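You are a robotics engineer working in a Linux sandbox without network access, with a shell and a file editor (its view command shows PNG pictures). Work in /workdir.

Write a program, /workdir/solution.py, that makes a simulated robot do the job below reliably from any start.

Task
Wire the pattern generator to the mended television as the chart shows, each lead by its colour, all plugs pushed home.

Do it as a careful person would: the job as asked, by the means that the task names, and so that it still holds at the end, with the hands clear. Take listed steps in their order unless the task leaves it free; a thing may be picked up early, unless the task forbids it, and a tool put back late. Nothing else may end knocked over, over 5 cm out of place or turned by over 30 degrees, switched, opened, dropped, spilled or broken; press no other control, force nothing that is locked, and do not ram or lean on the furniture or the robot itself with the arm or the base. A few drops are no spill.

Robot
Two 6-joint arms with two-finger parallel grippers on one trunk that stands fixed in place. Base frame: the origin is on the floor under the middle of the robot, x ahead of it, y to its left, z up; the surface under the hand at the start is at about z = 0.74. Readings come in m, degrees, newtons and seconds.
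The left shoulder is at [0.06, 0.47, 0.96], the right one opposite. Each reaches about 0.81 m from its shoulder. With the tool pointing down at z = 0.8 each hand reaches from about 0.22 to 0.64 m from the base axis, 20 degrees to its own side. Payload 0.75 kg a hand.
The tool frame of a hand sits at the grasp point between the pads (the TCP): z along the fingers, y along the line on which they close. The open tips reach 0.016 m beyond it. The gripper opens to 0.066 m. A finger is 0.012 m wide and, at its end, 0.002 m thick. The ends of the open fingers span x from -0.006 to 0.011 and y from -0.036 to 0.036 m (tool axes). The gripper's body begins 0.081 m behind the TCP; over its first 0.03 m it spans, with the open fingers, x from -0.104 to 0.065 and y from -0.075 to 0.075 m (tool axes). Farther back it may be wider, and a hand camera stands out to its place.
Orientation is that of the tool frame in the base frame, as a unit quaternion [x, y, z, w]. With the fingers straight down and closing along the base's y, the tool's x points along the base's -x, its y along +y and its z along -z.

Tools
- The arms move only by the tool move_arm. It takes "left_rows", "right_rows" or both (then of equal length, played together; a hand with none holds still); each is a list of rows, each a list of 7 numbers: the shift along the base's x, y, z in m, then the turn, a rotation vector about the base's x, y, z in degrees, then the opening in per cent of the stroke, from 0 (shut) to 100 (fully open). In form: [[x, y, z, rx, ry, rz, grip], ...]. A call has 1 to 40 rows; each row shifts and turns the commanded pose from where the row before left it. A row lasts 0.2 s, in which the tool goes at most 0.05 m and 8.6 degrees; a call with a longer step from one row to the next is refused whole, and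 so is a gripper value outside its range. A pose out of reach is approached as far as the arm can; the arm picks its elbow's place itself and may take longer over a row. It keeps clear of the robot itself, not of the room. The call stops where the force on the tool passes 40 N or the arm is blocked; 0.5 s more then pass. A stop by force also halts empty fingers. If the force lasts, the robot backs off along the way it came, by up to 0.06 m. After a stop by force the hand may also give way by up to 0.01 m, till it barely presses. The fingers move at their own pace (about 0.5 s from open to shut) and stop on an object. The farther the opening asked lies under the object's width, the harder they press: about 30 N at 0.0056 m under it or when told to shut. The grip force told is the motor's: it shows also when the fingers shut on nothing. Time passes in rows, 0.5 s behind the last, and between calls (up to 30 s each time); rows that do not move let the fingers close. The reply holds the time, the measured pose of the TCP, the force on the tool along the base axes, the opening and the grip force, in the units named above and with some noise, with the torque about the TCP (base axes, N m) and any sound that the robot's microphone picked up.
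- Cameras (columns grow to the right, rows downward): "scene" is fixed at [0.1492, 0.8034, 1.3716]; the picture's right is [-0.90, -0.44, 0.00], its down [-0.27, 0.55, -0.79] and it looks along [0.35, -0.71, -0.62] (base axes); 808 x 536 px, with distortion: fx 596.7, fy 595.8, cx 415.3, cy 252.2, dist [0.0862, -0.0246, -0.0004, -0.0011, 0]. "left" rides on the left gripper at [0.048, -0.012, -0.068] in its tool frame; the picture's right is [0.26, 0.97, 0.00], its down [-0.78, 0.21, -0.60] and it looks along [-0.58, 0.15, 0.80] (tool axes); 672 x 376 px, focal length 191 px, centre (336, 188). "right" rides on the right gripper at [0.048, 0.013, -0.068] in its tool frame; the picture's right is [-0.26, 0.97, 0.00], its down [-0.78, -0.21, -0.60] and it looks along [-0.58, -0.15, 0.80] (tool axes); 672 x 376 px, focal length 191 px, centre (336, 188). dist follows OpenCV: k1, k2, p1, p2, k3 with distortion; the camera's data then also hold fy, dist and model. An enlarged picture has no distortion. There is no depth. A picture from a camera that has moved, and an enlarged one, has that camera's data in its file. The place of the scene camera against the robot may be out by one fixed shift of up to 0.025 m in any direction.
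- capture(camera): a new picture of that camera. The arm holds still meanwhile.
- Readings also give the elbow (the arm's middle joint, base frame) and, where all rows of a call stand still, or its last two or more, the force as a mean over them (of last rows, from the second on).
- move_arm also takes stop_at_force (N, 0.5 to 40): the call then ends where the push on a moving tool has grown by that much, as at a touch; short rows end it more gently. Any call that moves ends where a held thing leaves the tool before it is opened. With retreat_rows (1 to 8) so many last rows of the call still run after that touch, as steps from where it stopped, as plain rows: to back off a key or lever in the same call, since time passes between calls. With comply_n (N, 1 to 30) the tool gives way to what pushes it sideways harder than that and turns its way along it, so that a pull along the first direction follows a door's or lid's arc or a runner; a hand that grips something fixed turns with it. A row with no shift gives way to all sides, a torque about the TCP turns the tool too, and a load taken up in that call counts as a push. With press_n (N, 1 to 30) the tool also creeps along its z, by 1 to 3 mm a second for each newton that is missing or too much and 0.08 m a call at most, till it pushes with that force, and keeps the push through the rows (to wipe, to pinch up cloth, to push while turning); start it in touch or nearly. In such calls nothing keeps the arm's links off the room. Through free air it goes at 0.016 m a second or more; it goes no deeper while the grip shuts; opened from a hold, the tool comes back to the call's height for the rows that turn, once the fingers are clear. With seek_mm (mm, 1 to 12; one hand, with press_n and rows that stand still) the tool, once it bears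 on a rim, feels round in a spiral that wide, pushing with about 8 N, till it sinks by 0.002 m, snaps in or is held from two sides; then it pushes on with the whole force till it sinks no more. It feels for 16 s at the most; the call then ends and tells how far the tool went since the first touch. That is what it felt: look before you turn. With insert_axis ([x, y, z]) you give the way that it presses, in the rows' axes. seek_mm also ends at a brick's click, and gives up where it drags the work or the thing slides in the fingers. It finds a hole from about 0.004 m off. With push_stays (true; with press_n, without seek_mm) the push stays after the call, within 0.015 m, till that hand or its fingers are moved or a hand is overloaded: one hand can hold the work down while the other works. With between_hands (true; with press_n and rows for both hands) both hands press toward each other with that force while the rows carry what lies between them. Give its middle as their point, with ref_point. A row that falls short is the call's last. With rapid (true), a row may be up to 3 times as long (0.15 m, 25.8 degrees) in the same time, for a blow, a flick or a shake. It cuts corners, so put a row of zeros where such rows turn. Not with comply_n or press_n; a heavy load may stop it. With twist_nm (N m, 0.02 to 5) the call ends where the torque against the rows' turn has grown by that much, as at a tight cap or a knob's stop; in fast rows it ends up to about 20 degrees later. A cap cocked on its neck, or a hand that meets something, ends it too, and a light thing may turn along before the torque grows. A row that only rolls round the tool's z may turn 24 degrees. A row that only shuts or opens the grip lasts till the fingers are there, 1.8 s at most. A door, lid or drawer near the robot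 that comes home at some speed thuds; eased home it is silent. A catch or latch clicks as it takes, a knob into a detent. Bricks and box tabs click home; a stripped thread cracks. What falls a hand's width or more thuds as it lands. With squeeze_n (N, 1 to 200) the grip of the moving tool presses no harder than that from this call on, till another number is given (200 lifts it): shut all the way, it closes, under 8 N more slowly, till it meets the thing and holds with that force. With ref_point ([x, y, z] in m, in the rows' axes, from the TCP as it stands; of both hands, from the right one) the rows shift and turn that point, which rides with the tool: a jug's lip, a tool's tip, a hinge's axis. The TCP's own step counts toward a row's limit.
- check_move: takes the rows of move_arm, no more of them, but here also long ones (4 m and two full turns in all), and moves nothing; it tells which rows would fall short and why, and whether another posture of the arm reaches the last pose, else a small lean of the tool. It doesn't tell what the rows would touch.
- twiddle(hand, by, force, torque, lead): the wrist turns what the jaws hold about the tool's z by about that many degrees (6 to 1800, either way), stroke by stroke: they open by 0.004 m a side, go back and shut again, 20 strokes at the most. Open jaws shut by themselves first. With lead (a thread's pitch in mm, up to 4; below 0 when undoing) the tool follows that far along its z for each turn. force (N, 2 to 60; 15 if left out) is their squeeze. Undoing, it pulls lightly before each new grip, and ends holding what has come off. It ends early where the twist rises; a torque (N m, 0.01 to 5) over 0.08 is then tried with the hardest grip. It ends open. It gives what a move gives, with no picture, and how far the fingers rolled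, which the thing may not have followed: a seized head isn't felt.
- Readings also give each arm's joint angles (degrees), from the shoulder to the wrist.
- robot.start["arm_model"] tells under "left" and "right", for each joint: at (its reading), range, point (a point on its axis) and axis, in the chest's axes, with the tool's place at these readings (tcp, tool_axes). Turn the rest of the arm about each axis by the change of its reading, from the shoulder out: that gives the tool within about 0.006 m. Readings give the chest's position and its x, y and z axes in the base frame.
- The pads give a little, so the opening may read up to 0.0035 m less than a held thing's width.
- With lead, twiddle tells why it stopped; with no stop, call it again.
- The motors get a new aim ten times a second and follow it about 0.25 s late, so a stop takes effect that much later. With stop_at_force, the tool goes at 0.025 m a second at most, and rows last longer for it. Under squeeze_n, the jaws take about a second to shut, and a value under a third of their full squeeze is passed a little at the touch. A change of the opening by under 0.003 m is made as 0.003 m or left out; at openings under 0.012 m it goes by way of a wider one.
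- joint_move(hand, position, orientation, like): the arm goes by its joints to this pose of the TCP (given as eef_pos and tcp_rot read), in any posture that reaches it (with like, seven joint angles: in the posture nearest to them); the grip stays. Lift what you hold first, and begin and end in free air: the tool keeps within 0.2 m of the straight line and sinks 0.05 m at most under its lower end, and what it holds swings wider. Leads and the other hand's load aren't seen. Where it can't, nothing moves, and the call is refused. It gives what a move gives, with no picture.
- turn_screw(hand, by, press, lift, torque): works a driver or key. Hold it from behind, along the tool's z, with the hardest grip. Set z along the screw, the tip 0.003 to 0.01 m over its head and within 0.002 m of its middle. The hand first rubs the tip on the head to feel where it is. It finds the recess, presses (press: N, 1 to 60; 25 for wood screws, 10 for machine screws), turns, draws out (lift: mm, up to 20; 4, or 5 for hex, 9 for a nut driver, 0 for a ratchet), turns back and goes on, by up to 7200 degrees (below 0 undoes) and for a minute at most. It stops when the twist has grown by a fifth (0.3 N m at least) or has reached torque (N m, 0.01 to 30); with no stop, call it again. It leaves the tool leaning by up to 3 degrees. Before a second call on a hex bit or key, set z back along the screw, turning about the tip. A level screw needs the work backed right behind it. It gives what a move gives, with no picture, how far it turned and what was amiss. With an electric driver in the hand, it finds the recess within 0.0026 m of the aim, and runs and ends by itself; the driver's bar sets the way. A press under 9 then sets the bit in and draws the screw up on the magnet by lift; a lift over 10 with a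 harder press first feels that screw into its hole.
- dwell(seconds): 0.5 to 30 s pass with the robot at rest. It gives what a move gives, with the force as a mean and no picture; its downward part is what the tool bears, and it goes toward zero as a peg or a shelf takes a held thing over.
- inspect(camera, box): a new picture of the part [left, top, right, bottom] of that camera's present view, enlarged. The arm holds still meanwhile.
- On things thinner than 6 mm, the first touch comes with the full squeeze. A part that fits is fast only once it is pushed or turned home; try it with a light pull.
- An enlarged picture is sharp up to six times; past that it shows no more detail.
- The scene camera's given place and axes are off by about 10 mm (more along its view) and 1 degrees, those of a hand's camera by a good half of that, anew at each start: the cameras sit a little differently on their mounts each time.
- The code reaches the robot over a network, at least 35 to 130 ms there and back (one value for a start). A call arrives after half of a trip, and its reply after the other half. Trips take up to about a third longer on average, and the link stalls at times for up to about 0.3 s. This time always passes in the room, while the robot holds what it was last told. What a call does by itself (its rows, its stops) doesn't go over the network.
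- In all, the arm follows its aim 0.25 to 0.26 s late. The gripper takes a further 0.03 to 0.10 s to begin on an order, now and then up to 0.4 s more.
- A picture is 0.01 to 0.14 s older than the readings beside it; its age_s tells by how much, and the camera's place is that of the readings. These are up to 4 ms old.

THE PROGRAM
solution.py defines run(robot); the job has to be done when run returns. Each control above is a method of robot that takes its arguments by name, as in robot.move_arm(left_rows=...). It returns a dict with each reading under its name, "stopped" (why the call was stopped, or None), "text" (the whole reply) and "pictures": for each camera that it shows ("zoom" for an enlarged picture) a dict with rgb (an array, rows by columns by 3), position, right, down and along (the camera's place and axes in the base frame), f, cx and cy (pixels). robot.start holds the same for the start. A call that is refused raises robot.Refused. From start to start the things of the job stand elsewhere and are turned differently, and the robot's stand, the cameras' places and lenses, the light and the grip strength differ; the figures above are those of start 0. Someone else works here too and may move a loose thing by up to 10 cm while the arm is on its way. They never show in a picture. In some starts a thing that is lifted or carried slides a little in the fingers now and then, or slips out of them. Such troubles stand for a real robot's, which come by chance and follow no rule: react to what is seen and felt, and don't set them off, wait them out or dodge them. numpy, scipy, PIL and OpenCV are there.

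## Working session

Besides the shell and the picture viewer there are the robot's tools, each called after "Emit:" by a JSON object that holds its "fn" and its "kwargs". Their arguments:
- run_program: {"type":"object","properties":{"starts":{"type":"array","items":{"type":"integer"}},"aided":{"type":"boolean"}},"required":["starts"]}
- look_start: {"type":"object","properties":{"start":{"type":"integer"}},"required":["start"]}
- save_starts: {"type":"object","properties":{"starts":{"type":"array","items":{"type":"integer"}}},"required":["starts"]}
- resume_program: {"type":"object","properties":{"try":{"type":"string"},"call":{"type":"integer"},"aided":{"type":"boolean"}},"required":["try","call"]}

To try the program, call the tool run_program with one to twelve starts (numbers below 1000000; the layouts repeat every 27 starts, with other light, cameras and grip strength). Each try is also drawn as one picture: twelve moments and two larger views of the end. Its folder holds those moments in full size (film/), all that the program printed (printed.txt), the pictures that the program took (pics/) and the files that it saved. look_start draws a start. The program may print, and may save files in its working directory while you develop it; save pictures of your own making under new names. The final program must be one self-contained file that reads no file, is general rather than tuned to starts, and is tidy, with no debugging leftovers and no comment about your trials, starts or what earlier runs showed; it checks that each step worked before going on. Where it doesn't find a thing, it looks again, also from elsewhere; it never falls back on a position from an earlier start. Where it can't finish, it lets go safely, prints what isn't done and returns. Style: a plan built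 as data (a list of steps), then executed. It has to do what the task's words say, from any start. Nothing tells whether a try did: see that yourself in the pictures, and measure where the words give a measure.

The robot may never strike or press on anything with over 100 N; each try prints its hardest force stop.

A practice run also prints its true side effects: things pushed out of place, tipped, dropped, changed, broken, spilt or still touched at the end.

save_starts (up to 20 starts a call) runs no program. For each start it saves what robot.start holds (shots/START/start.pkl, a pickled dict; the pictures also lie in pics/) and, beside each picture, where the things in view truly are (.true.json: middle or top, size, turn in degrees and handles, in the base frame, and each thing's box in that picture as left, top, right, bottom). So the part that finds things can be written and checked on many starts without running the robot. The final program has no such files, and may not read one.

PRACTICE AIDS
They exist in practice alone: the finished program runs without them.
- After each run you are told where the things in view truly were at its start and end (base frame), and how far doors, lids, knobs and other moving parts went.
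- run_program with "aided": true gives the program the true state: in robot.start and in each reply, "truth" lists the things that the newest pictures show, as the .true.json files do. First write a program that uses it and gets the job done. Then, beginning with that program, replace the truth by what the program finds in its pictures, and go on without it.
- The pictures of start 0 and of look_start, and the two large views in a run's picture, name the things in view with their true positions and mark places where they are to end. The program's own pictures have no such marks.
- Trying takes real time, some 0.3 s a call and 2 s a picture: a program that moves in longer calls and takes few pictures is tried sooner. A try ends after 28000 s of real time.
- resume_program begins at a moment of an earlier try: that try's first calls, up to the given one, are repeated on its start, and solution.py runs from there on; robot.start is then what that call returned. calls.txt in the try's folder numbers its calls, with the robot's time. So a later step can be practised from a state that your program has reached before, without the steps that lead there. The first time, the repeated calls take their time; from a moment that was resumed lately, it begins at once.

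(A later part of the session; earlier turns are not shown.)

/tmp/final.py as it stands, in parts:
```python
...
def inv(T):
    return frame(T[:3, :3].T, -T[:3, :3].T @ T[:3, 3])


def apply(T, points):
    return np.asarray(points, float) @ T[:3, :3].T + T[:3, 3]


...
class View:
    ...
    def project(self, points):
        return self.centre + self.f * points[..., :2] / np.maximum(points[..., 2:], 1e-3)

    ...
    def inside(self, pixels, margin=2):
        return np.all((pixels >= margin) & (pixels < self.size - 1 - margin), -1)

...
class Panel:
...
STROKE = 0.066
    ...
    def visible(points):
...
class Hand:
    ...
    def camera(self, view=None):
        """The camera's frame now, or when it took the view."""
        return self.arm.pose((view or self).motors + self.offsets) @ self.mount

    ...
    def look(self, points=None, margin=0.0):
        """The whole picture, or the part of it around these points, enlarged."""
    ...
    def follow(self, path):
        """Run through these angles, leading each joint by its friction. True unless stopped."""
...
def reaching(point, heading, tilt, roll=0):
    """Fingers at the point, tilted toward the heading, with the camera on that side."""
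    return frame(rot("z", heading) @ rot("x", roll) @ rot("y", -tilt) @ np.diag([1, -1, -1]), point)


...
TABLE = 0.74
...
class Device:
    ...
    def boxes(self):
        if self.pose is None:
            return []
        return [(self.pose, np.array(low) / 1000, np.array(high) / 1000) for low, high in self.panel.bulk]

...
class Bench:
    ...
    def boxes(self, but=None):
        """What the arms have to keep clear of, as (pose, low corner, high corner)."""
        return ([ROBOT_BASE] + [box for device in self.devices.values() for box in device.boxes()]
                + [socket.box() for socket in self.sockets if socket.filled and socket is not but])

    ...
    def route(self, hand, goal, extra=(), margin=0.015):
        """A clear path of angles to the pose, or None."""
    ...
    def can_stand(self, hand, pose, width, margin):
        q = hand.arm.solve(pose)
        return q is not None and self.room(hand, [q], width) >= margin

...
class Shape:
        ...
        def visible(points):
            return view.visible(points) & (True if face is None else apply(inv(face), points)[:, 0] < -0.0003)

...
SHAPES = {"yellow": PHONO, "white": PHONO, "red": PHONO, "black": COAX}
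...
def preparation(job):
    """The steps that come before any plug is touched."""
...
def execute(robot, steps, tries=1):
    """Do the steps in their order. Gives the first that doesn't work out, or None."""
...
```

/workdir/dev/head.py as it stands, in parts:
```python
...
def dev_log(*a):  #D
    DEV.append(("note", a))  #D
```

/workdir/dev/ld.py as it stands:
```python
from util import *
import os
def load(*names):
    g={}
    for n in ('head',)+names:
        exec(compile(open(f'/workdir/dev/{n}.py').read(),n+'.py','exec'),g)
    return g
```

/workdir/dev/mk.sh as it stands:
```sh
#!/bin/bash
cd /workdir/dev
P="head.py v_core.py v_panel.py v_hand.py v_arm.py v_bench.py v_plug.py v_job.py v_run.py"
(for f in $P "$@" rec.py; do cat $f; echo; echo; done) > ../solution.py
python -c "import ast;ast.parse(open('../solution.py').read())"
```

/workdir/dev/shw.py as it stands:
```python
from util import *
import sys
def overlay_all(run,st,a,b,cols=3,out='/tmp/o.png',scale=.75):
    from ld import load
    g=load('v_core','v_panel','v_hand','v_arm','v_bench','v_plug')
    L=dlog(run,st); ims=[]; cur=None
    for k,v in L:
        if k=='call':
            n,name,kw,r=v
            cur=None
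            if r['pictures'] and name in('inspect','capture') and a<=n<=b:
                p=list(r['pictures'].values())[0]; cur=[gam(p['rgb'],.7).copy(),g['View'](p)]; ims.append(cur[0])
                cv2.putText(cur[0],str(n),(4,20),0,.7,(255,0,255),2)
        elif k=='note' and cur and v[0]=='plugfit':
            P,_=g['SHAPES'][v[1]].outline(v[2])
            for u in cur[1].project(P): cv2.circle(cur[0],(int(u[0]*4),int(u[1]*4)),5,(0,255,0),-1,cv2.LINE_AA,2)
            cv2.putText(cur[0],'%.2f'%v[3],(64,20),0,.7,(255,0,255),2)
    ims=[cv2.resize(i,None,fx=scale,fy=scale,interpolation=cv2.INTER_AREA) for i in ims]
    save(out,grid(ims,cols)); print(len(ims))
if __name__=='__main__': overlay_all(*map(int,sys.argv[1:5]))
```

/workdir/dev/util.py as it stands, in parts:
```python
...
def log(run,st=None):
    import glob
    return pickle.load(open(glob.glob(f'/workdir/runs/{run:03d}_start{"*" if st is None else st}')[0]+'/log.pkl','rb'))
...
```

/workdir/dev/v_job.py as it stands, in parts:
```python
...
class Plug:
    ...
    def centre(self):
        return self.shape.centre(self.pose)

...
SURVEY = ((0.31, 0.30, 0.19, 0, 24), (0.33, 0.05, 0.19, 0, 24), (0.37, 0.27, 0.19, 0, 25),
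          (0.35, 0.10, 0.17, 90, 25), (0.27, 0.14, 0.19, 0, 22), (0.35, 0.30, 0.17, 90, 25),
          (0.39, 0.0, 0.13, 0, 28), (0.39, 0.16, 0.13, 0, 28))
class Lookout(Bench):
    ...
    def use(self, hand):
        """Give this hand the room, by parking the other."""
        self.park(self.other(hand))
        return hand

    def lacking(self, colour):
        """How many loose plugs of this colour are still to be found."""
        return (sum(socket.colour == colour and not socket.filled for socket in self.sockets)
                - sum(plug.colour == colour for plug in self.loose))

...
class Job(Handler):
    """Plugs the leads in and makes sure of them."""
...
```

```bash
cd /workdir/dev && cat v_core.py | sed -n 60,214p; ls /workdir/runs/046_start80/pics | sed -n 1,60p | tr '\n' ' '; ls /workdir/shots | wc -l
```

```text
# ---------------------------------------------------------------- pictures

class View:
    """One picture. Points are given in the camera's axes: right, down, along."""

    def __init__(self, picture):
        self.rgb = np.ascontiguousarray(picture["rgb"][..., :3])
        self.f = float(picture["f"])
        self.centre = np.array([picture["cx"], picture["cy"]], float) - 0.5
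        self.size = np.array(self.rgb.shape[1::-1])
        self.image = self.rgb.astype(np.float32)
        self.tone = np.sqrt(self.image + 4)
        self._slopes, self._free = {}, None
        self.visible = lambda points: points[..., 2] > 0.01

    def project(self, points):
        return self.centre + self.f * points[..., :2] / np.maximum(points[..., 2:], 1e-3)

    def rays(self, pixels):
        flat = (np.asarray(pixels, float) - self.centre) / self.f
        return np.concatenate([flat, np.ones(flat.shape[:-1] + (1,))], -1)

    def inside(self, pixels, margin=2):
        return np.all((pixels >= margin) & (pixels < self.size - 1 - margin), -1)

    @staticmethod
    def sample(image, pixels):
        flat = np.asarray(pixels, np.float32).reshape(-1, 2)
        padded = np.zeros((-(-max(len(flat), 1) // 512) * 512, 2), np.float32)
        padded[:len(flat)] = flat
        got = cv2.remap(image, padded.reshape(-1, 512, 2), None, cv2.INTER_LINEAR,
                        borderMode=cv2.BORDER_REPLICATE)
        return got.reshape((-1,) + image.shape[2:])[:len(flat)].reshape(
            pixels.shape[:-1] + image.shape[2:])

    def free(self):
        """A mask of the pixels that look past the hand."""
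        if self._free is None:
            w, h = self.size
            pixels = np.dstack(np.meshgrid(np.arange(1.5, w, 4), np.arange(1.5, h, 4)))
            coarse = self.visible(0.3 * self.rays(pixels)).astype(np.float32)
            self._free = cv2.resize(cv2.erode(coarse, np.ones((3, 3))), (w, h))
        return self._free

    def flat(self, plane, shape, image):
        """The image on a grid whose pixel (column, row, 1) lies at plane @ that, and what is seen of it."""
        lens = np.array([[self.f, 0, self.centre[0]], [0, self.f, self.centre[1]], [0, 0, 1]])
        flags = cv2.INTER_LINEAR | cv2.WARP_INVERSE_MAP
        size = (int(shape[1]), int(shape[0]))
        ahead = np.add.outer(plane[2, 1] * np.arange(size[1]), plane[2, 0] * np.arange(size[0])) > -plane[2, 2]
        seen = cv2.warpPerspective(self.free(), lens @ plane, size, flags=flags) > 0.99
        return (cv2.warpPerspective(image, lens @ plane, size, flags=flags, borderMode=cv2.BORDER_REPLICATE),
                (seen & ahead).astype(np.float32))

    def edge_strength(self, pixels, normals, blur, half=0.25):
        """0 to 1: how clearly an edge with these normals runs through these pixels."""
        if blur not in self._slopes:
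            smooth = cv2.GaussianBlur(self.tone, (0, 0), blur)
            gx = cv2.Sobel(smooth, -1, 1, 0) * (blur / 8)
            gy = cv2.Sobel(smooth, -1, 0, 1) * (blur / 8)
            self._slopes[blur] = np.dstack([(gx * gx - gy * gy).sum(2), 2 * (gx * gy).sum(2),
                                            (gx * gx + gy * gy).sum(2)])
        g = self.sample(self._slopes[blur], pixels)
        nx, ny = normals[..., 0], normals[..., 1]
        across = np.maximum(g[..., 0] * (nx * nx - ny * ny) + g[..., 1] * 2 * nx * ny, 0)
        size = np.sqrt(g[..., 2])
        return (across / (g[..., 2] + 1e-6)) ** 2 * size / (size + half) * self.inside(pixels)

    def find_edges(self, pixels, normals, reach):
        """Offset along each normal to the clearest edge near by, and that edge's strength."""
        steps = np.arange(-int(reach) - 2, int(reach) + 3, 0.5)
        line = pixels[:, None] + normals[:, None] * steps[:, None]
        side = normals[:, None, ::-1] * [1, -1]
        profile = sum(self.sample(self.image, line + side * k) for k in (-1, 0, 1)) / 3
        slope = np.linalg.norm(profile[:, 4:] - profile[:, :-4], axis=-1)
        level = np.sqrt((profile[:, 4:] + profile[:, :-4]).mean(-1) / 2 + 10)
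        steps = steps[2:-2]
        peak = (slope[:, 1:-1] >= slope[:, :-2]) & (slope[:, 1:-1] > slope[:, 2:])
        strength = slope / level
        liking = strength / (strength + 2) * np.exp(-0.5 * (steps / (0.7 * reach)) ** 2)
        best = (liking[:, 1:-1] * peak).argmax(1) + 1
        rows = np.arange(len(pixels))
        a, b, c = (slope[rows, best + k] for k in (-1, 0, 1))
        fine = np.clip(0.5 * (a - c) / np.minimum(a - 2 * b + c, -1e-6), -1, 1)
        return steps[best] + 0.5 * fine, strength[rows, best] * peak[rows, best - 1]

    def grain(self):
        """The strength of the edges that noise alone makes."""
        pixels = grid_of(*(np.linspace(20, side - 20, 18) for side in self.size))
        return np.median(self.find_edges(pixels, np.tile([0.6, 0.8], (len(pixels), 1)), 2)[1])


def outline_in(view, points, tangents):
    """Pixels and picture normals of an outline given by points and tangents."""
    pixels = view.project(points)
    along = unit(view.project(points + 1e-4 * tangents) - pixels)
    return pixels, along[..., ::-1] * [1, -1]


def fit_outline(views, outline, start, prior, reaches, visible=None, faintest=0.45):
    """Fit the parameters of outline(x) -> (points, tangents) to the edges in the views.

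    prior(x) gives residuals in standard deviations. Returns the parameters and, for each
    view and outline point, 1 where an edge was met, 0 where not and nan where it is hidden.
    """
    x = np.array(start, float)
    for reach in reaches:
        points, tangents = outline(x)
        free = points[:, 2] > 0.01
        if visible is not None:
            free &= visible(points)
        found = []
        for view in views:
            pixels, normals = outline_in(view, points, tangents)
            offset, strength = view.find_edges(pixels, normals, reach)
            seen = free & view.inside(pixels)
            weight = seen * (strength > faintest) * strength / (strength + 1)
            found.append((pixels + normals * offset[:, None], normals, weight, seen))

        def misses(x):
            points = outline(x)[0]
            return np.concatenate([((view.project(points) - target) * normals).sum(1)
                                   for view, (target, normals, _, _) in zip(views, found)])

        weights = np.concatenate([f[2] for f in found])
        scale = max(0.5, reach / 4)
        steps = 1e-5 * np.eye(len(x))
        miss, pull = misses(x), prior(x)
        J = np.stack([(misses(x + s) - miss) / 1e-5 for s in steps], 1)
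        P = np.stack([(prior(x + s) - pull) / 1e-5 for s in steps], 1)
        move = np.zeros(len(x))
        for _ in range(8):
            w = weights / (1 + ((miss + J @ move) / scale) ** 2) / (2 * scale) ** 2
            move = -np.linalg.solve((J.T * w) @ J + P.T @ P, (J.T * w) @ miss + P.T @ pull)
        x = x + move
    met = (np.abs(misses(x)) < 1.2) & (weights > 0)
    seen = np.concatenate([f[3] for f in found])
    return x, np.where(seen, met, np.nan).reshape(len(views), -1)


def share(met):
    """Share of the visible outline points that met an edge."""
    return np.nansum(met) / max(np.isfinite(met).sum(), 1)


def segment(a, b, count):
    a, b = np.array(a, float), np.array(b, float)
    share_along = (np.arange(count)[:, None] + 0.5) / count
    return a + (b - a) * share_along, np.tile(unit(b - a), (count, 1))


def joined(parts):
    return tuple(np.concatenate(column) for column in zip(*parts))
000_left.json 000_left.png 000_right.json 000_right.png 000_scene.json 000_scene.png 002_left.json 002_left.png 003_zoom.json 003_zoom.png 007_right.json 007_right.png 008_zoom.json 008_zoom.png 012_left.json 012_left.png 014_zoom.json 014_zoom.png 018_right.json 018_right.png 019_zoom.json 019_zoom.png 024_zoom.json 024_zoom.png 026_zoom.json 026_zoom.png 029_zoom.json 029_zoom.png 031_zoom.json 031_zoom.png 034_zoom.json 034_zoom.png 036_zoom.json 036_zoom.png 039_zoom.json 039_zoom.png 044_zoom.json 044_zoom.png 046_zoom.json 046_zoom.png 049_zoom.json 049_zoom.png 051_zoom.json 051_zoom.png 054_zoom.json 054_zoom.png 056_zoom.json 056_zoom.png 059_zoom.json 059_zoom.png 063_left.json 063_left.png 064_zoom.json 064_zoom.png 065_zoom.json 065_zoom.png 066_zoom.json 066_zoom.png 069_left.json 069_left.png 27
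```

```bash
cd /workdir/dev && cat > e20.py <<'E'
def run(robot):
    job=Job(robot)
    if execute(robot, preparation(job), tries=3) is None:
        print('found',len(job.loose),[c for c in SHAPES if job.lacking(c)])
E
./mk.sh e20.py; cat util.py sv.py; cat head.py
```

```text
import numpy as np,pickle,cv2,json
np.set_printoptions(precision=4,suppress=True,linewidth=200)
def start(s): return pickle.load(open(f'/workdir/shots/{s}/start.pkl','rb'))
def proj(c,P):
    d=np.asarray(P,float)-c['position']; z=d@c['along']
    x=(d@c['right'])/z;y=(d@c['down'])/z
    if 'dist' in c:
        k1,k2,p1,p2,k3=c['dist'];r=x*x+y*y;g=1+k1*r+k2*r*r
        x,y=x*g+2*p1*x*y+p2*(r+2*x*x),y*g+p1*(r+2*y*y)+2*p2*x*y
    return np.stack([c['cx']+c['f']*x,c['cy']+c.get('fy',c['f'])*y],-1)
def save(fn,rgb): cv2.imwrite(fn,np.ascontiguousarray(rgb[...,::-1]))
def grid(ims,cols):
    h=max(i.shape[0] for i in ims);w=max(i.shape[1] for i in ims)
    W=np.zeros((h*((len(ims)+cols-1)//cols),w*cols,3),np.uint8)
    for k,i in enumerate(ims): W[(k//cols)*h:(k//cols)*h+i.shape[0],(k%cols)*w:(k%cols)*w+i.shape[1]]=i
    return W
def ray(c,uv):
    uv=np.asarray(uv,float)
    x=(uv[...,0]-c['cx'])/c['f'];y=(uv[...,1]-c['cy'])/c.get('fy',c['f'])
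    if 'dist' in c:
        q=cv2.undistortPoints(np.stack([x,y],-1).reshape(-1,1,2),np.eye(3),np.array(c['dist'])).reshape(uv.shape);x=q[...,0];y=q[...,1]
    return x[...,None]*c['right']+y[...,None]*c['down']+c['along']
def onz(c,uv,z):
    d=ray(c,uv); return c['position']+d*((z-c['position'][2])/d[...,2])[...,None]
def log(run,st=None):
    import glob
    return pickle.load(open(glob.glob(f'/workdir/runs/{run:03d}_start{"*" if st is None else st}')[0]+'/log.pkl','rb'))
def pics(L,tag,name='inspect',cam=None):
    return [(k['camera'],list(r['pictures'].values())[0],r) for n,t,k,r in L if n==name and t==tag and (cam is None or k['camera']==cam)]
def gam(im,g=.6): return np.clip((im/255.)**g*255,0,255).astype(np.uint8)
def dlog(run,st=None):
    L=log(run,st)
    for k,v in L:
        if k=='call':
            for p in v[3]['pictures'].values(): p['rgb']=cv2.imdecode(p['rgb'],1)
    return L
def notes(L,*tags): return [v for k,v in L if k=='note' and v[0] in tags]
from ld import *
from replay import truth
def surveys(run,st):
    L=dlog(run,st);out=[];last=None;dev=None
    for k,v in L:
        if k=='call' and v[3]['pictures']: last=list(v[3]['pictures'].values())[0]
        if k=='note' and v[0]=='adjust': dev=v[3]
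        if k=='note' and v[0]=='survey': out.append([v[1],last,*v[2:]])
    return out,dev
"""Wire the pattern generator to the television as the chart shows, each lead by its colour.

The hand cameras and the arms are first calibrated against the fingers and the two devices' panels.
Then each plug is found on the table, taken, led into its socket by sight and touch, pushed home and
looked at again. The plan is a list of steps, made anew from what is known whenever a step fails.

Unless said otherwise, lengths are in metres and a pose is a 4 x 4 matrix in the base frame.
"""
from collections import namedtuple

import cv2
import numpy as np
from scipy.optimize import least_squares
from scipy.spatial.transform import Rotation
DEV = []  #D
def dev_log(*a):  #D
    DEV.append(("note", a))  #D
```

Emit:
{"fn": "run_program", "kwargs": {"starts": [80]}}

```text
start 80: the program ran to its end; ended at 160 s after 83 calls; force stops 0; side effects: none; picture: runs/047_start80/film.png
truly, at the start (base frame, m): yellow lead middle [0.361, -0.081, 0.743]; yellow plug middle [0.379, 0.209, 0.746], turned -179.0 degrees; yellow plug middle [0.357, -0.371, 0.746], turned -3.0 degrees; white lead middle [0.26, 0.009, 0.742]; white plug middle [0.26, 0.3, 0.746], turned 0.0 degrees; white plug middle [0.261, -0.282, 0.746], turned -2.0 degrees; red lead middle [0.403, -0.059, 0.744]; red plug middle [0.346, 0.22, 0.746], turned 0.0 degrees; red plug middle [0.461, -0.338, 0.746], turned -164.0 degrees; black lead middle [0.358, 0.099, 0.743]; black plug middle [0.306, 0.379, 0.747], turned 7.0 degrees; black plug middle [0.42, -0.178, 0.747], turned -146.0 degrees; pattern generator middle [0.594, 0.166, 0.788], turned -75.0 degrees; mended television middle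 [0.611, -0.148, 0.862], turned -91.0 degrees; wiring chart middle [0.758, 0.172, 0.88], turned -88.0 degrees
truly, at the end (base frame, m): yellow lead middle [0.361, -0.081, 0.743]; yellow plug middle [0.379, 0.209, 0.746], turned -179.0 degrees; yellow plug middle [0.357, -0.371, 0.746], turned -3.0 degrees; white lead middle [0.26, 0.009, 0.742]; white plug middle [0.26, 0.3, 0.746], turned 0.0 degrees; white plug middle [0.261, -0.282, 0.746], turned -2.0 degrees; red lead middle [0.403, -0.059, 0.744]; red plug middle [0.346, 0.22, 0.746], turned 0.0 degrees; red plug middle [0.461, -0.338, 0.746], turned -164.0 degrees; black lead middle [0.358, 0.099, 0.743]; black plug middle [0.306, 0.379, 0.747], turned 7.0 degrees; black plug middle [0.42, -0.178, 0.747], turned -146.0 degrees; mended television middle [0.611, -0.148, 0.862], turned -91.0 degrees; blue fuse pack middle [0.322, -0.69, 0.751], turned -84.0 degrees
truly, parts that move: brown flat box lid flap turns from 90 (shut) to 0 (open) degrees: 0 at the start, 0 to 0 on the way, 0 at the end; brown flat box left lid wing turns from 90 (shut) to 0 (open) degrees: 0 at the start, 0 to 0 on the way, 0 at the end; brown flat box lid turns from 90 (shut) to 0 (open) degrees: 0 at the start, 0 to 0 on the way, 0 at the end
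found 8 []
cpu 18
```

```bash
cd /workdir/dev && python tr.py 47 80 44 90; python shw.py 47 80 47 83
```

```text
45  match near 0.88 [1.00 1.00]
49  fit 0.98
49 survey white 1.06 [270 294 746] True
50  fit 0.95
50 survey white 0.75 [388 202 746] False
51  fit 0.94
51 survey red 0.93 [354 210 746] True
52  fit 0.47
52 survey black 0.69 [416 2 747] False
55  fit 0.98
55 survey yellow 0.76 [386 202 746] True
56  fit 0.80
56 survey black 0.77 [428 -182 747] True
60  fit 0.94
60 survey white 0.83 [362 -374 746] False
61  fit 0.85
61 survey red 0.73 [462 -332 746] True
62  fit 0.43
62 survey black 0.72 [206 -190 747] False
71  fit 0.94
71 survey white 0.74 [266 -284 746] True
77  fit 0.92
77 survey black 1.01 [318 374 747] True
83  fit 0.94
83 survey yellow 0.73 [360 -370 746] True
22
```

View /tmp/o.png

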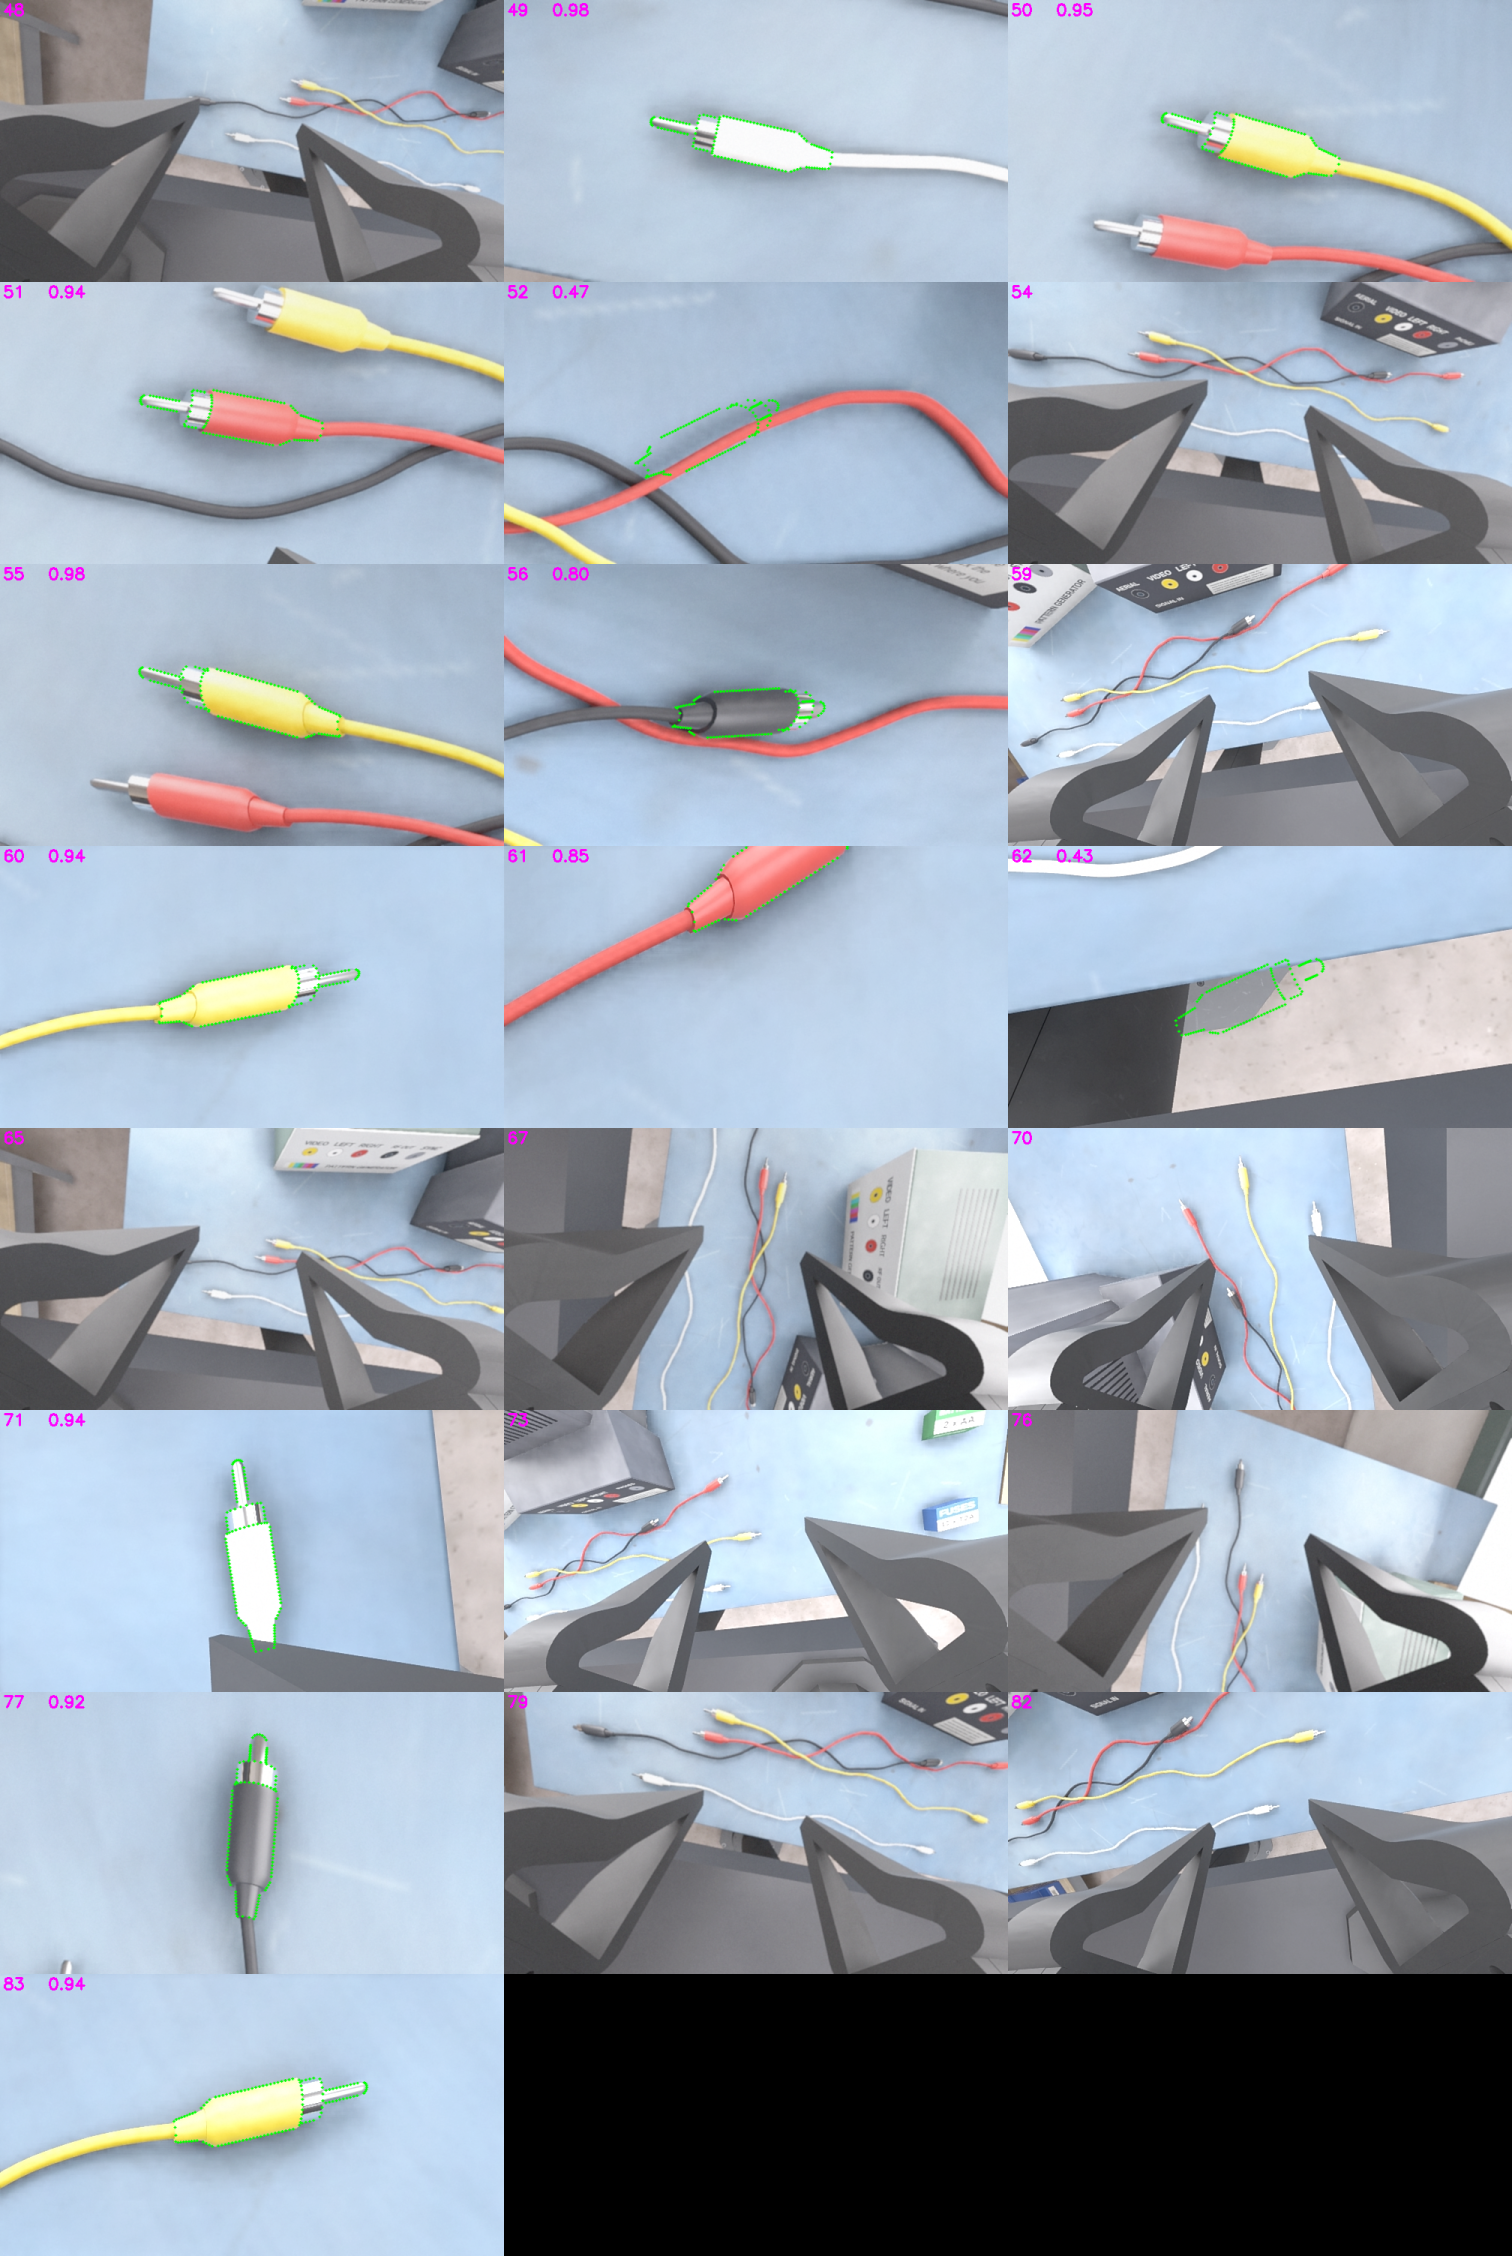

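```bash
cd /workdir/dev && cat > t_exp.py <<'E'
from util import *
import glob,re
seen={}
for d in sorted(glob.glob('/workdir/runs/0*_start*')):
    run,st=map(int,re.findall(r'(\d+)_start(\d+)',d)[0])
    if st in seen or run in (43,44,45): continue
    try: ims=[cv2.imread(f'{d}/pics/000_{c}.png')[...,::-1].astype(np.float32) for c in('left','right')]
    except TypeError: continue
    o=[]
    for im in ims:
        p=im.reshape(-1,3); w=np.log(p[:,0]+6)-np.log(p[:,2]+6)
        m=(w<np.percentile(w,12))&(p[:,2]>50)
        o.append(np.median(p[m],0))
    seen[st]=o
for st,o in sorted(seen.items(),key=lambda s:-max(s[1][0][1],s[1][1][1])): print(st,o[0].astype(int),o[1].astype(int),end=' | ')
E
python t_exp.py; echo; python - <<'E'
import cv2,numpy as np,glob
F=sorted([f for f in glob.glob('/workdir/runs/046_start80/pics/*.png') if not f.split('/')[-1].startswith('000')],key=lambda f:int(f.split('/')[-1].split('_')[0]))
C=[l.split() for l in open('/workdir/runs/046_start80/calls.txt')]; P=[int(c[0]) for c in C if c[3] in('inspect','capture')]
im=cv2.imread(F[P.index(59)])[...,::-1]; print(im.shape); print(np.median(im[180:205,300:350].reshape(-1,3),0), np.median(im[20:80,20:200].reshape(-1,3),0))
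import pickle
D=pickle.load(open('/workdir/dev/cols.pkl','rb'))
for c in('yellow','white','red','black'):
    A=np.array([d[5] for d in D if d[4]==c])+6
    print(c,len(A),'r/b',np.percentile(A[:,0]/A[:,2],[0,1,50,99,100]).round(2),'r/g',np.percentile(A[:,0]/A[:,1],[0,1,50,99,100]).round(2),'g',np.percentile(A[:,1],[0,1,50,99,100]).round(0))
E
```

```text
71 [162 201 246] [104 137 176] | 13 [160 192 236] [110 133 164] | 50 [159 192 221] [108 128 146] | 42 [165 191 222] [107 129 151] | 35 [159 184 214] [112 141 170] | 88 [159 184 218] [121 147 176] | 30 [155 182 215] [122 144 177] | 64 [151 182 214] [ 91 115 138] | 98 [135 165 190] [147 182 209] | 91 [155 182 214] [102 124 148] | 12 [152 181 207] [104 127 147] | 72 [144 179 217] [112 140 171] | 29 [148 177 223] [109 134 162] | 36 [145 174 208] [150 177 212] | 80 [142 167 196] [147 177 212] | 28 [141 175 213] [121 144 174] | 66 [118 147 186] [140 174 218] | 83 [145 174 211] [ 91 113 136] | 60 [145 173 214] [ 94 117 144] | 67 [157 172 197] [102 129 157] | 37 [142 169 206] [110 135 165] | 31 [136 168 215] [129 162 203] | 1 [139 167 206] [ 90 108 132] | 69 [126 167 217] [119 140 181] | 9 [138 165 197] [ 98 124 154] | 41 [137 165 203] [103 125 156] | 70 [138 165 196] [124 154 188] | 40 [135 164 199] [124 146 175] | 47 [133 162 192] [134 164 194] | 34 [133 163 188] [129 154 175] | 39 [135 163 196] [ 95 115 138] | 3 [136 162 188] [101 125 152] | 63 [136 162 195] [ 96 122 153] | 32 [133 160 183] [120 146 175] | 77 [132 160 187] [126 157 183] | 18 [126 159 192] [122 142 163] | 48 [132 159 191] [108 136 164] | 55 [142 159 179] [116 144 161] | 45 [132 158 184] [112 136 162] | 58 [122 158 195] [119 148 179] | 79 [138 158 176] [105 127 147] | 74 [116 143 176] [123 158 195] | 76 [129 158 189] [118 139 162] | 52 [123 157 194] [113 143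 177] | 100 [125 157 195] [105 132 163] | 46 [136 156 179] [104 126 150] | 75 [124 156 194] [128 150 180] | 44 [130 155 175] [104 126 145] | 62 [121 144 172] [124 154 193] | 61 [125 152 185] [114 140 168] | 99 [124 151 179] [103 132 161] | 43 [123 150 181] [104 130 157] | 73 [123 150 172] [ 78 101 123] | 51 [125 149 174] [124 144 166] | 59 [122 149 176] [106 125 146] | 81 [112 149 185] [100 125 150] | 125 [120 149 184] [118 143 173] | 82 [130 149 172] [104 123 147] | 10 [118 147 178] [ 99 129 163] | 68 [120 146 176] [110 138 167] | 85 [120 146 179] [108 133 160] | 94 [118 146 180] [ 92 121 150] | 33 [115 143 174] [110 140 174] | 65 [100 121 145] [108 142 176] | 57 [109 142 177] [114 139 169] | 5 [116 141 169] [108 137 167] | 53 [115 141 168] [104 131 160] | 20 [117 137 152] [109 133 150] | 54 [ 97 117 140] [115 135 160] | 56 [114 135 157] [108 128 151] | 78 [113 135 152] [102 123 142] | 38 [112 132 151] [113 129 149] | 49 [102 123 138] [ 82 100 113] | 0 [ 97 121 148] [105 120 140] | 
(376, 672, 3)
[255. 255. 201.] [179. 211. 246.]
yellow 432 r/b [1.52 1.82 4.26 6.16 6.87] r/g [0.99 1.   1.16 1.24 2.01] g [ 64.  81. 179. 260. 261.]
white 403 r/b [0.9  0.91 1.01 2.85 4.56] r/g [0.95 0.96 1.   1.08 1.19] g [ 85.  93. 205. 261. 261.]
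red 451 r/b [1.75 2.23 3.   4.65 4.8 ] r/g [1.77 2.06 2.82 3.37 3.52] g [ 19.  28.  60. 113. 147.]
black 687 r/b [0.79 0.82 0.94 1.15 1.53] r/g [0.92 0.93 0.99 1.08 1.19] g [ 26.  32.  57. 104. 136.]
```

Emit:
{"fn": "save_starts", "kwargs": {"starts": [200,201,202,203,204,205,206,207,208,209,210,211,212,213,214,215,216,217,218,219]}}

```text
shots/200: start.pkl, pics/000_scene.true.json, pics/000_right.true.json, pics/000_left.true.json
shots/201: start.pkl, pics/000_scene.true.json, pics/000_right.true.json, pics/000_left.true.json
shots/202: start.pkl, pics/000_scene.true.json, pics/000_right.true.json, pics/000_left.true.json
shots/203: start.pkl, pics/000_scene.true.json, pics/000_right.true.json, pics/000_left.true.json
shots/204: start.pkl, pics/000_scene.true.json, pics/000_right.true.json, pics/000_left.true.json
shots/205: start.pkl, pics/000_scene.true.json, pics/000_right.true.json, pics/000_left.true.json
shots/206: start.pkl, pics/000_scene.true.json, pics/000_right.true.json, pics/000_left.true.json
shots/207: start.pkl, pics/000_scene.true.json, pics/000_right.true.json, pics/000_left.true.json
shots/208: start.pkl, pics/000_scene.true.json, pics/000_right.true.json, pics/000_left.true.json
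shots/209: start.pkl, pics/000_scene.true.json, pics/000_right.true.json, pics/000_left.true.json
shots/210: start.pkl, pics/000_scene.true.json, pics/000_right.true.json, pics/000_left.true.json
shots/211: start.pkl, pics/000_scene.true.json, pics/000_right.true.json, pics/000_left.true.json
shots/212: start.pkl, pics/000_scene.true.json, pics/000_right.true.json, pics/000_left.true.json
shots/213: start.pkl, pics/000_scene.true.json, pics/000_right.true.json, pics/000_left.true.json
shots/214: start.pkl, pics/000_scene.true.json, pics/000_right.true.json, pics/000_left.true.json
shots/215: start.pkl, pics/000_scene.true.json, pics/000_right.true.json, pics/000_left.true.json
shots/216: start.pkl, pics/000_scene.true.json, pics/000_right.true.json, pics/000_left.true.json
shots/217: start.pkl, pics/000_scene.true.json, pics/000_right.true.json, pics/000_left.true.json
shots/218: start.pkl, pics/000_scene.true.json, pics/000_right.true.json, pics/000_left.true.json
shots/219: start.pkl, pics/000_scene.true.json, pics/000_right.true.json, pics/000_left.true.json
```

Emit:
{"fn": "save_starts", "kwargs": {"starts": [220,221,222,223,224,225,226,227,228,229,230,231,232,233,234,235,236,237,238,239]}}

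```text
shots/220: start.pkl, pics/000_scene.true.json, pics/000_right.true.json, pics/000_left.true.json
shots/221: start.pkl, pics/000_scene.true.json, pics/000_right.true.json, pics/000_left.true.json
shots/222: start.pkl, pics/000_scene.true.json, pics/000_right.true.json, pics/000_left.true.json
shots/223: start.pkl, pics/000_scene.true.json, pics/000_right.true.json, pics/000_left.true.json
shots/224: start.pkl, pics/000_scene.true.json, pics/000_right.true.json, pics/000_left.true.json
shots/225: start.pkl, pics/000_scene.true.json, pics/000_right.true.json, pics/000_left.true.json
shots/226: start.pkl, pics/000_scene.true.json, pics/000_right.true.json, pics/000_left.true.json
shots/227: start.pkl, pics/000_scene.true.json, pics/000_right.true.json, pics/000_left.true.json
shots/228: start.pkl, pics/000_scene.true.json, pics/000_right.true.json, pics/000_left.true.json
shots/229: start.pkl, pics/000_scene.true.json, pics/000_right.true.json, pics/000_left.true.json
shots/230: start.pkl, pics/000_scene.true.json, pics/000_right.true.json, pics/000_left.true.json
shots/231: start.pkl, pics/000_scene.true.json, pics/000_right.true.json, pics/000_left.true.json
shots/232: start.pkl, pics/000_scene.true.json, pics/000_right.true.json, pics/000_left.true.json
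shots/233: start.pkl, pics/000_scene.true.json, pics/000_right.true.json, pics/000_left.true.json
shots/234: start.pkl, pics/000_scene.true.json, pics/000_right.true.json, pics/000_left.true.json
shots/235: start.pkl, pics/000_scene.true.json, pics/000_right.true.json, pics/000_left.true.json
shots/236: start.pkl, pics/000_scene.true.json, pics/000_right.true.json, pics/000_left.true.json
shots/237: start.pkl, pics/000_scene.true.json, pics/000_right.true.json, pics/000_left.true.json
shots/238: start.pkl, pics/000_scene.true.json, pics/000_right.true.json, pics/000_left.true.json
shots/239: start.pkl, pics/000_scene.true.json, pics/000_right.true.json, pics/000_left.true.json
```

Emit:
{"fn": "save_starts", "kwargs": {"starts": [240,241,242,243,244,245,246,247,248,249,250,251,252,253,254,255,256,257,258,259]}}

```text
shots/240: start.pkl, pics/000_scene.true.json, pics/000_right.true.json, pics/000_left.true.json
shots/241: start.pkl, pics/000_scene.true.json, pics/000_right.true.json, pics/000_left.true.json
shots/242: start.pkl, pics/000_scene.true.json, pics/000_right.true.json, pics/000_left.true.json
shots/243: start.pkl, pics/000_scene.true.json, pics/000_right.true.json, pics/000_left.true.json
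shots/244: start.pkl, pics/000_scene.true.json, pics/000_right.true.json, pics/000_left.true.json
shots/245: start.pkl, pics/000_scene.true.json, pics/000_right.true.json, pics/000_left.true.json
shots/246: start.pkl, pics/000_scene.true.json, pics/000_right.true.json, pics/000_left.true.json
shots/247: start.pkl, pics/000_scene.true.json, pics/000_right.true.json, pics/000_left.true.json
shots/248: start.pkl, pics/000_scene.true.json, pics/000_right.true.json, pics/000_left.true.json
shots/249: start.pkl, pics/000_scene.true.json, pics/000_right.true.json, pics/000_left.true.json
shots/250: start.pkl, pics/000_scene.true.json, pics/000_right.true.json, pics/000_left.true.json
shots/251: start.pkl, pics/000_scene.true.json, pics/000_right.true.json, pics/000_left.true.json
shots/252: start.pkl, pics/000_scene.true.json, pics/000_right.true.json, pics/000_left.true.json
shots/253: start.pkl, pics/000_scene.true.json, pics/000_right.true.json, pics/000_left.true.json
shots/254: start.pkl, pics/000_scene.true.json, pics/000_right.true.json, pics/000_left.true.json
shots/255: start.pkl, pics/000_scene.true.json, pics/000_right.true.json, pics/000_left.true.json
shots/256: start.pkl, pics/000_scene.true.json, pics/000_right.true.json, pics/000_left.true.json
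shots/257: start.pkl, pics/000_scene.true.json, pics/000_right.true.json, pics/000_left.true.json
shots/258: start.pkl, pics/000_scene.true.json, pics/000_right.true.json, pics/000_left.true.json
shots/259: start.pkl, pics/000_scene.true.json, pics/000_right.true.json, pics/000_left.true.json
```

Emit:
{"fn": "save_starts", "kwargs": {"starts": [260,261,262,263,264,265,266,267,268,269,270,271,272,273,274,275,276,277,278,279]}}

```text
shots/260: start.pkl, pics/000_scene.true.json, pics/000_right.true.json, pics/000_left.true.json
shots/261: start.pkl, pics/000_scene.true.json, pics/000_right.true.json, pics/000_left.true.json
shots/262: start.pkl, pics/000_scene.true.json, pics/000_right.true.json, pics/000_left.true.json
shots/263: start.pkl, pics/000_scene.true.json, pics/000_right.true.json, pics/000_left.true.json
shots/264: start.pkl, pics/000_scene.true.json, pics/000_right.true.json, pics/000_left.true.json
shots/265: start.pkl, pics/000_scene.true.json, pics/000_right.true.json, pics/000_left.true.json
shots/266: start.pkl, pics/000_scene.true.json, pics/000_right.true.json, pics/000_left.true.json
shots/267: start.pkl, pics/000_scene.true.json, pics/000_right.true.json, pics/000_left.true.json
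shots/268: start.pkl, pics/000_scene.true.json, pics/000_right.true.json, pics/000_left.true.json
shots/269: start.pkl, pics/000_scene.true.json, pics/000_right.true.json, pics/000_left.true.json
shots/270: start.pkl, pics/000_scene.true.json, pics/000_right.true.json, pics/000_left.true.json
shots/271: start.pkl, pics/000_scene.true.json, pics/000_right.true.json, pics/000_left.true.json
shots/272: start.pkl, pics/000_scene.true.json, pics/000_right.true.json, pics/000_left.true.json
shots/273: start.pkl, pics/000_scene.true.json, pics/000_right.true.json, pics/000_left.true.json
shots/274: start.pkl, pics/000_scene.true.json, pics/000_right.true.json, pics/000_left.true.json
shots/275: start.pkl, pics/000_scene.true.json, pics/000_right.true.json, pics/000_left.true.json
shots/276: start.pkl, pics/000_scene.true.json, pics/000_right.true.json, pics/000_left.true.json
shots/277: start.pkl, pics/000_scene.true.json, pics/000_right.true.json, pics/000_left.true.json
shots/278: start.pkl, pics/000_scene.true.json, pics/000_right.true.json, pics/000_left.true.json
shots/279: start.pkl, pics/000_scene.true.json, pics/000_right.true.json, pics/000_left.true.json
```

Emit:
{"fn": "save_starts", "kwargs": {"starts": [280,281,282,283,284,285,286,287,288,289,290,291,292,293,294,295,296,297,298,299]}}

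```text
shots/280: start.pkl, pics/000_scene.true.json, pics/000_right.true.json, pics/000_left.true.json
shots/281: start.pkl, pics/000_scene.true.json, pics/000_right.true.json, pics/000_left.true.json
shots/282: start.pkl, pics/000_scene.true.json, pics/000_right.true.json, pics/000_left.true.json
shots/283: start.pkl, pics/000_scene.true.json, pics/000_right.true.json, pics/000_left.true.json
shots/284: start.pkl, pics/000_scene.true.json, pics/000_right.true.json, pics/000_left.true.json
shots/285: start.pkl, pics/000_scene.true.json, pics/000_right.true.json, pics/000_left.true.json
shots/286: start.pkl, pics/000_scene.true.json, pics/000_right.true.json, pics/000_left.true.json
shots/287: start.pkl, pics/000_scene.true.json, pics/000_right.true.json, pics/000_left.true.json
shots/288: start.pkl, pics/000_scene.true.json, pics/000_right.true.json, pics/000_left.true.json
shots/289: start.pkl, pics/000_scene.true.json, pics/000_right.true.json, pics/000_left.true.json
shots/290: start.pkl, pics/000_scene.true.json, pics/000_right.true.json, pics/000_left.true.json
shots/291: start.pkl, pics/000_scene.true.json, pics/000_right.true.json, pics/000_left.true.json
shots/292: start.pkl, pics/000_scene.true.json, pics/000_right.true.json, pics/000_left.true.json
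shots/293: start.pkl, pics/000_scene.true.json, pics/000_right.true.json, pics/000_left.true.json
shots/294: start.pkl, pics/000_scene.true.json, pics/000_right.true.json, pics/000_left.true.json
shots/295: start.pkl, pics/000_scene.true.json, pics/000_right.true.json, pics/000_left.true.json
shots/296: start.pkl, pics/000_scene.true.json, pics/000_right.true.json, pics/000_left.true.json
shots/297: start.pkl, pics/000_scene.true.json, pics/000_right.true.json, pics/000_left.true.json
shots/298: start.pkl, pics/000_scene.true.json, pics/000_right.true.json, pics/000_left.true.json
shots/299: start.pkl, pics/000_scene.true.json, pics/000_right.true.json, pics/000_left.true.json
```

```bash
cd /workdir/dev && cat > t_exp2.py <<'E'
from util import *
import glob,re
src={}
for d in sorted(glob.glob('/workdir/runs/0*_start*')):
    run,st=map(int,re.findall(r'(\d+)_start(\d+)',d)[0])
    if run>=31 and run not in (43,44,45) and st not in src: src[st]=d
for d in glob.glob('/workdir/shots/*'): src[int(d.split('/')[-1])]=d
R={}
for st,d in src.items():
    try: ims=[cv2.imread(f'{d}/pics/000_{c}.png')[...,::-1].astype(np.float32) for c in('left','right')]
    except TypeError: continue
    o=[]
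    for im in ims:
        im=cv2.GaussianBlur(im,(0,0),1)
        p=im.reshape(-1,3); w=np.log(p[:,0]+6)-np.log(p[:,2]+6)
        m=(w<np.percentile(w,12))&(p[:,2]>50)
        t=np.median(p[m],0); o.append([*t,np.percentile(p.mean(1),10)])
    R[st]=np.array(o)
print(len(R))
def show(name,f,n=7):
    for c in (0,1):
        S=sorted(R,key=lambda s:-f(R[s][c])); print(name,'LR'[c],' '.join(f'{s}{R[s][c].astype(int).tolist()}'.replace(' ','') for s in S[:n]))
show('bright',lambda v:v[0]); show('dark',lambda v:-v[1],4); show('warm',lambda v:v[0]/v[2],4); show('cool',lambda v:v[2]/v[0],3); show('lifted',lambda v:v[3],4)
show('green',lambda v:v[1]**2/v[0]/v[2],2); show('magenta',lambda v:-v[1]**2/v[0]/v[2],2)
E
python t_exp2.py
```

```text
191
bright L 279[174,208,242,62] 212[170,208,247,69] 208[165,198,235,52] 42[165,191,221,44] 71[162,201,247,67] 298[162,192,235,56] 13[160,192,235,54]
bright R 219[152,175,206,45] 36[150,177,211,46] 206[149,163,184,49] 98[147,182,210,40] 80[147,177,212,52] 276[144,164,188,47] 215[141,160,186,43]
dark L 269[82,104,135,28] 211[99,116,138,32] 54[97,116,139,36] 25[106,119,135,30]
dark R 49[83,101,114,23] 73[78,102,123,31] 286[89,103,121,30] 1[90,108,132,27]
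warm L 242[126,140,151,44] 67[157,172,196,45] 55[142,159,178,38] 79[139,158,176,36]
warm R 206[149,163,184,49] 277[95,112,123,31] 4[141,162,182,47] 276[144,164,188,47]
cool L 69[126,166,216,32] 81[113,150,185,43] 262[110,139,181,41]
cool R 260[99,134,175,33] 271[118,162,207,45] 270[115,154,195,36]
lifted L 212[170,208,247,69] 71[162,201,247,67] 279[174,208,242,62] 80[143,167,196,59]
lifted R 293[138,168,198,58] 214[128,160,196,55] 31[129,162,203,54] 247[139,166,193,53]
green L 294[110,138,162,38] 81[113,150,185,43]
green R 55[116,144,161,35] 296[119,153,180,38]
magenta L 29[148,176,223,47] 230[126,149,184,40]
magenta R 69[119,140,182,34] 30[122,144,177,37]
```

```bash
cd /workdir/dev && cat > e21.py <<'E'
def run(robot):
    job=Job(robot)
    if execute(robot, preparation(job), tries=3) is None:
        print('found',len(job.loose),[c for c in SHAPES if job.lacking(c)],[(p.colour[0],*(p.centre[:2]*1000).round().astype(int).tolist()) for p in job.loose if p.colour in('white','yellow')])
    for hand in job.hands.values():
        for x,y,z,heading,tilt in SURVEY[:6]:
            post=reaching((x, y if hand.sign > 0 else -0.15 - y, TABLE + z), hand.sign * heading, tilt)
            job.use(hand).opening=STROKE
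            path = job.route(hand, post) if job.can_stand(hand, post, STROKE, 0.012) else None
            if path is None or not hand.follow(path): continue
            view=hand.look(); dev_log('post',hand.side,hand.camera(view),hand.mount,hand.width,job.boxes(),post[1,3])
            n=0
            for p in job.loose:
                c=apply(inv(hand.camera()),p.centre[None])
                if p.colour in('white','yellow') and c[0,2]>.05 and view.inside(view.project(c),25)[0] and view.visible(c)[0] and np.linalg.norm(c)<.36:
                    v=hand.look(p.centre[None],0.042); dev_log('cu',hand.side,hand.camera(v),hand.mount,hand.width,p.pose)
E
./mk.sh e21.py
```

```text
(no output)
```

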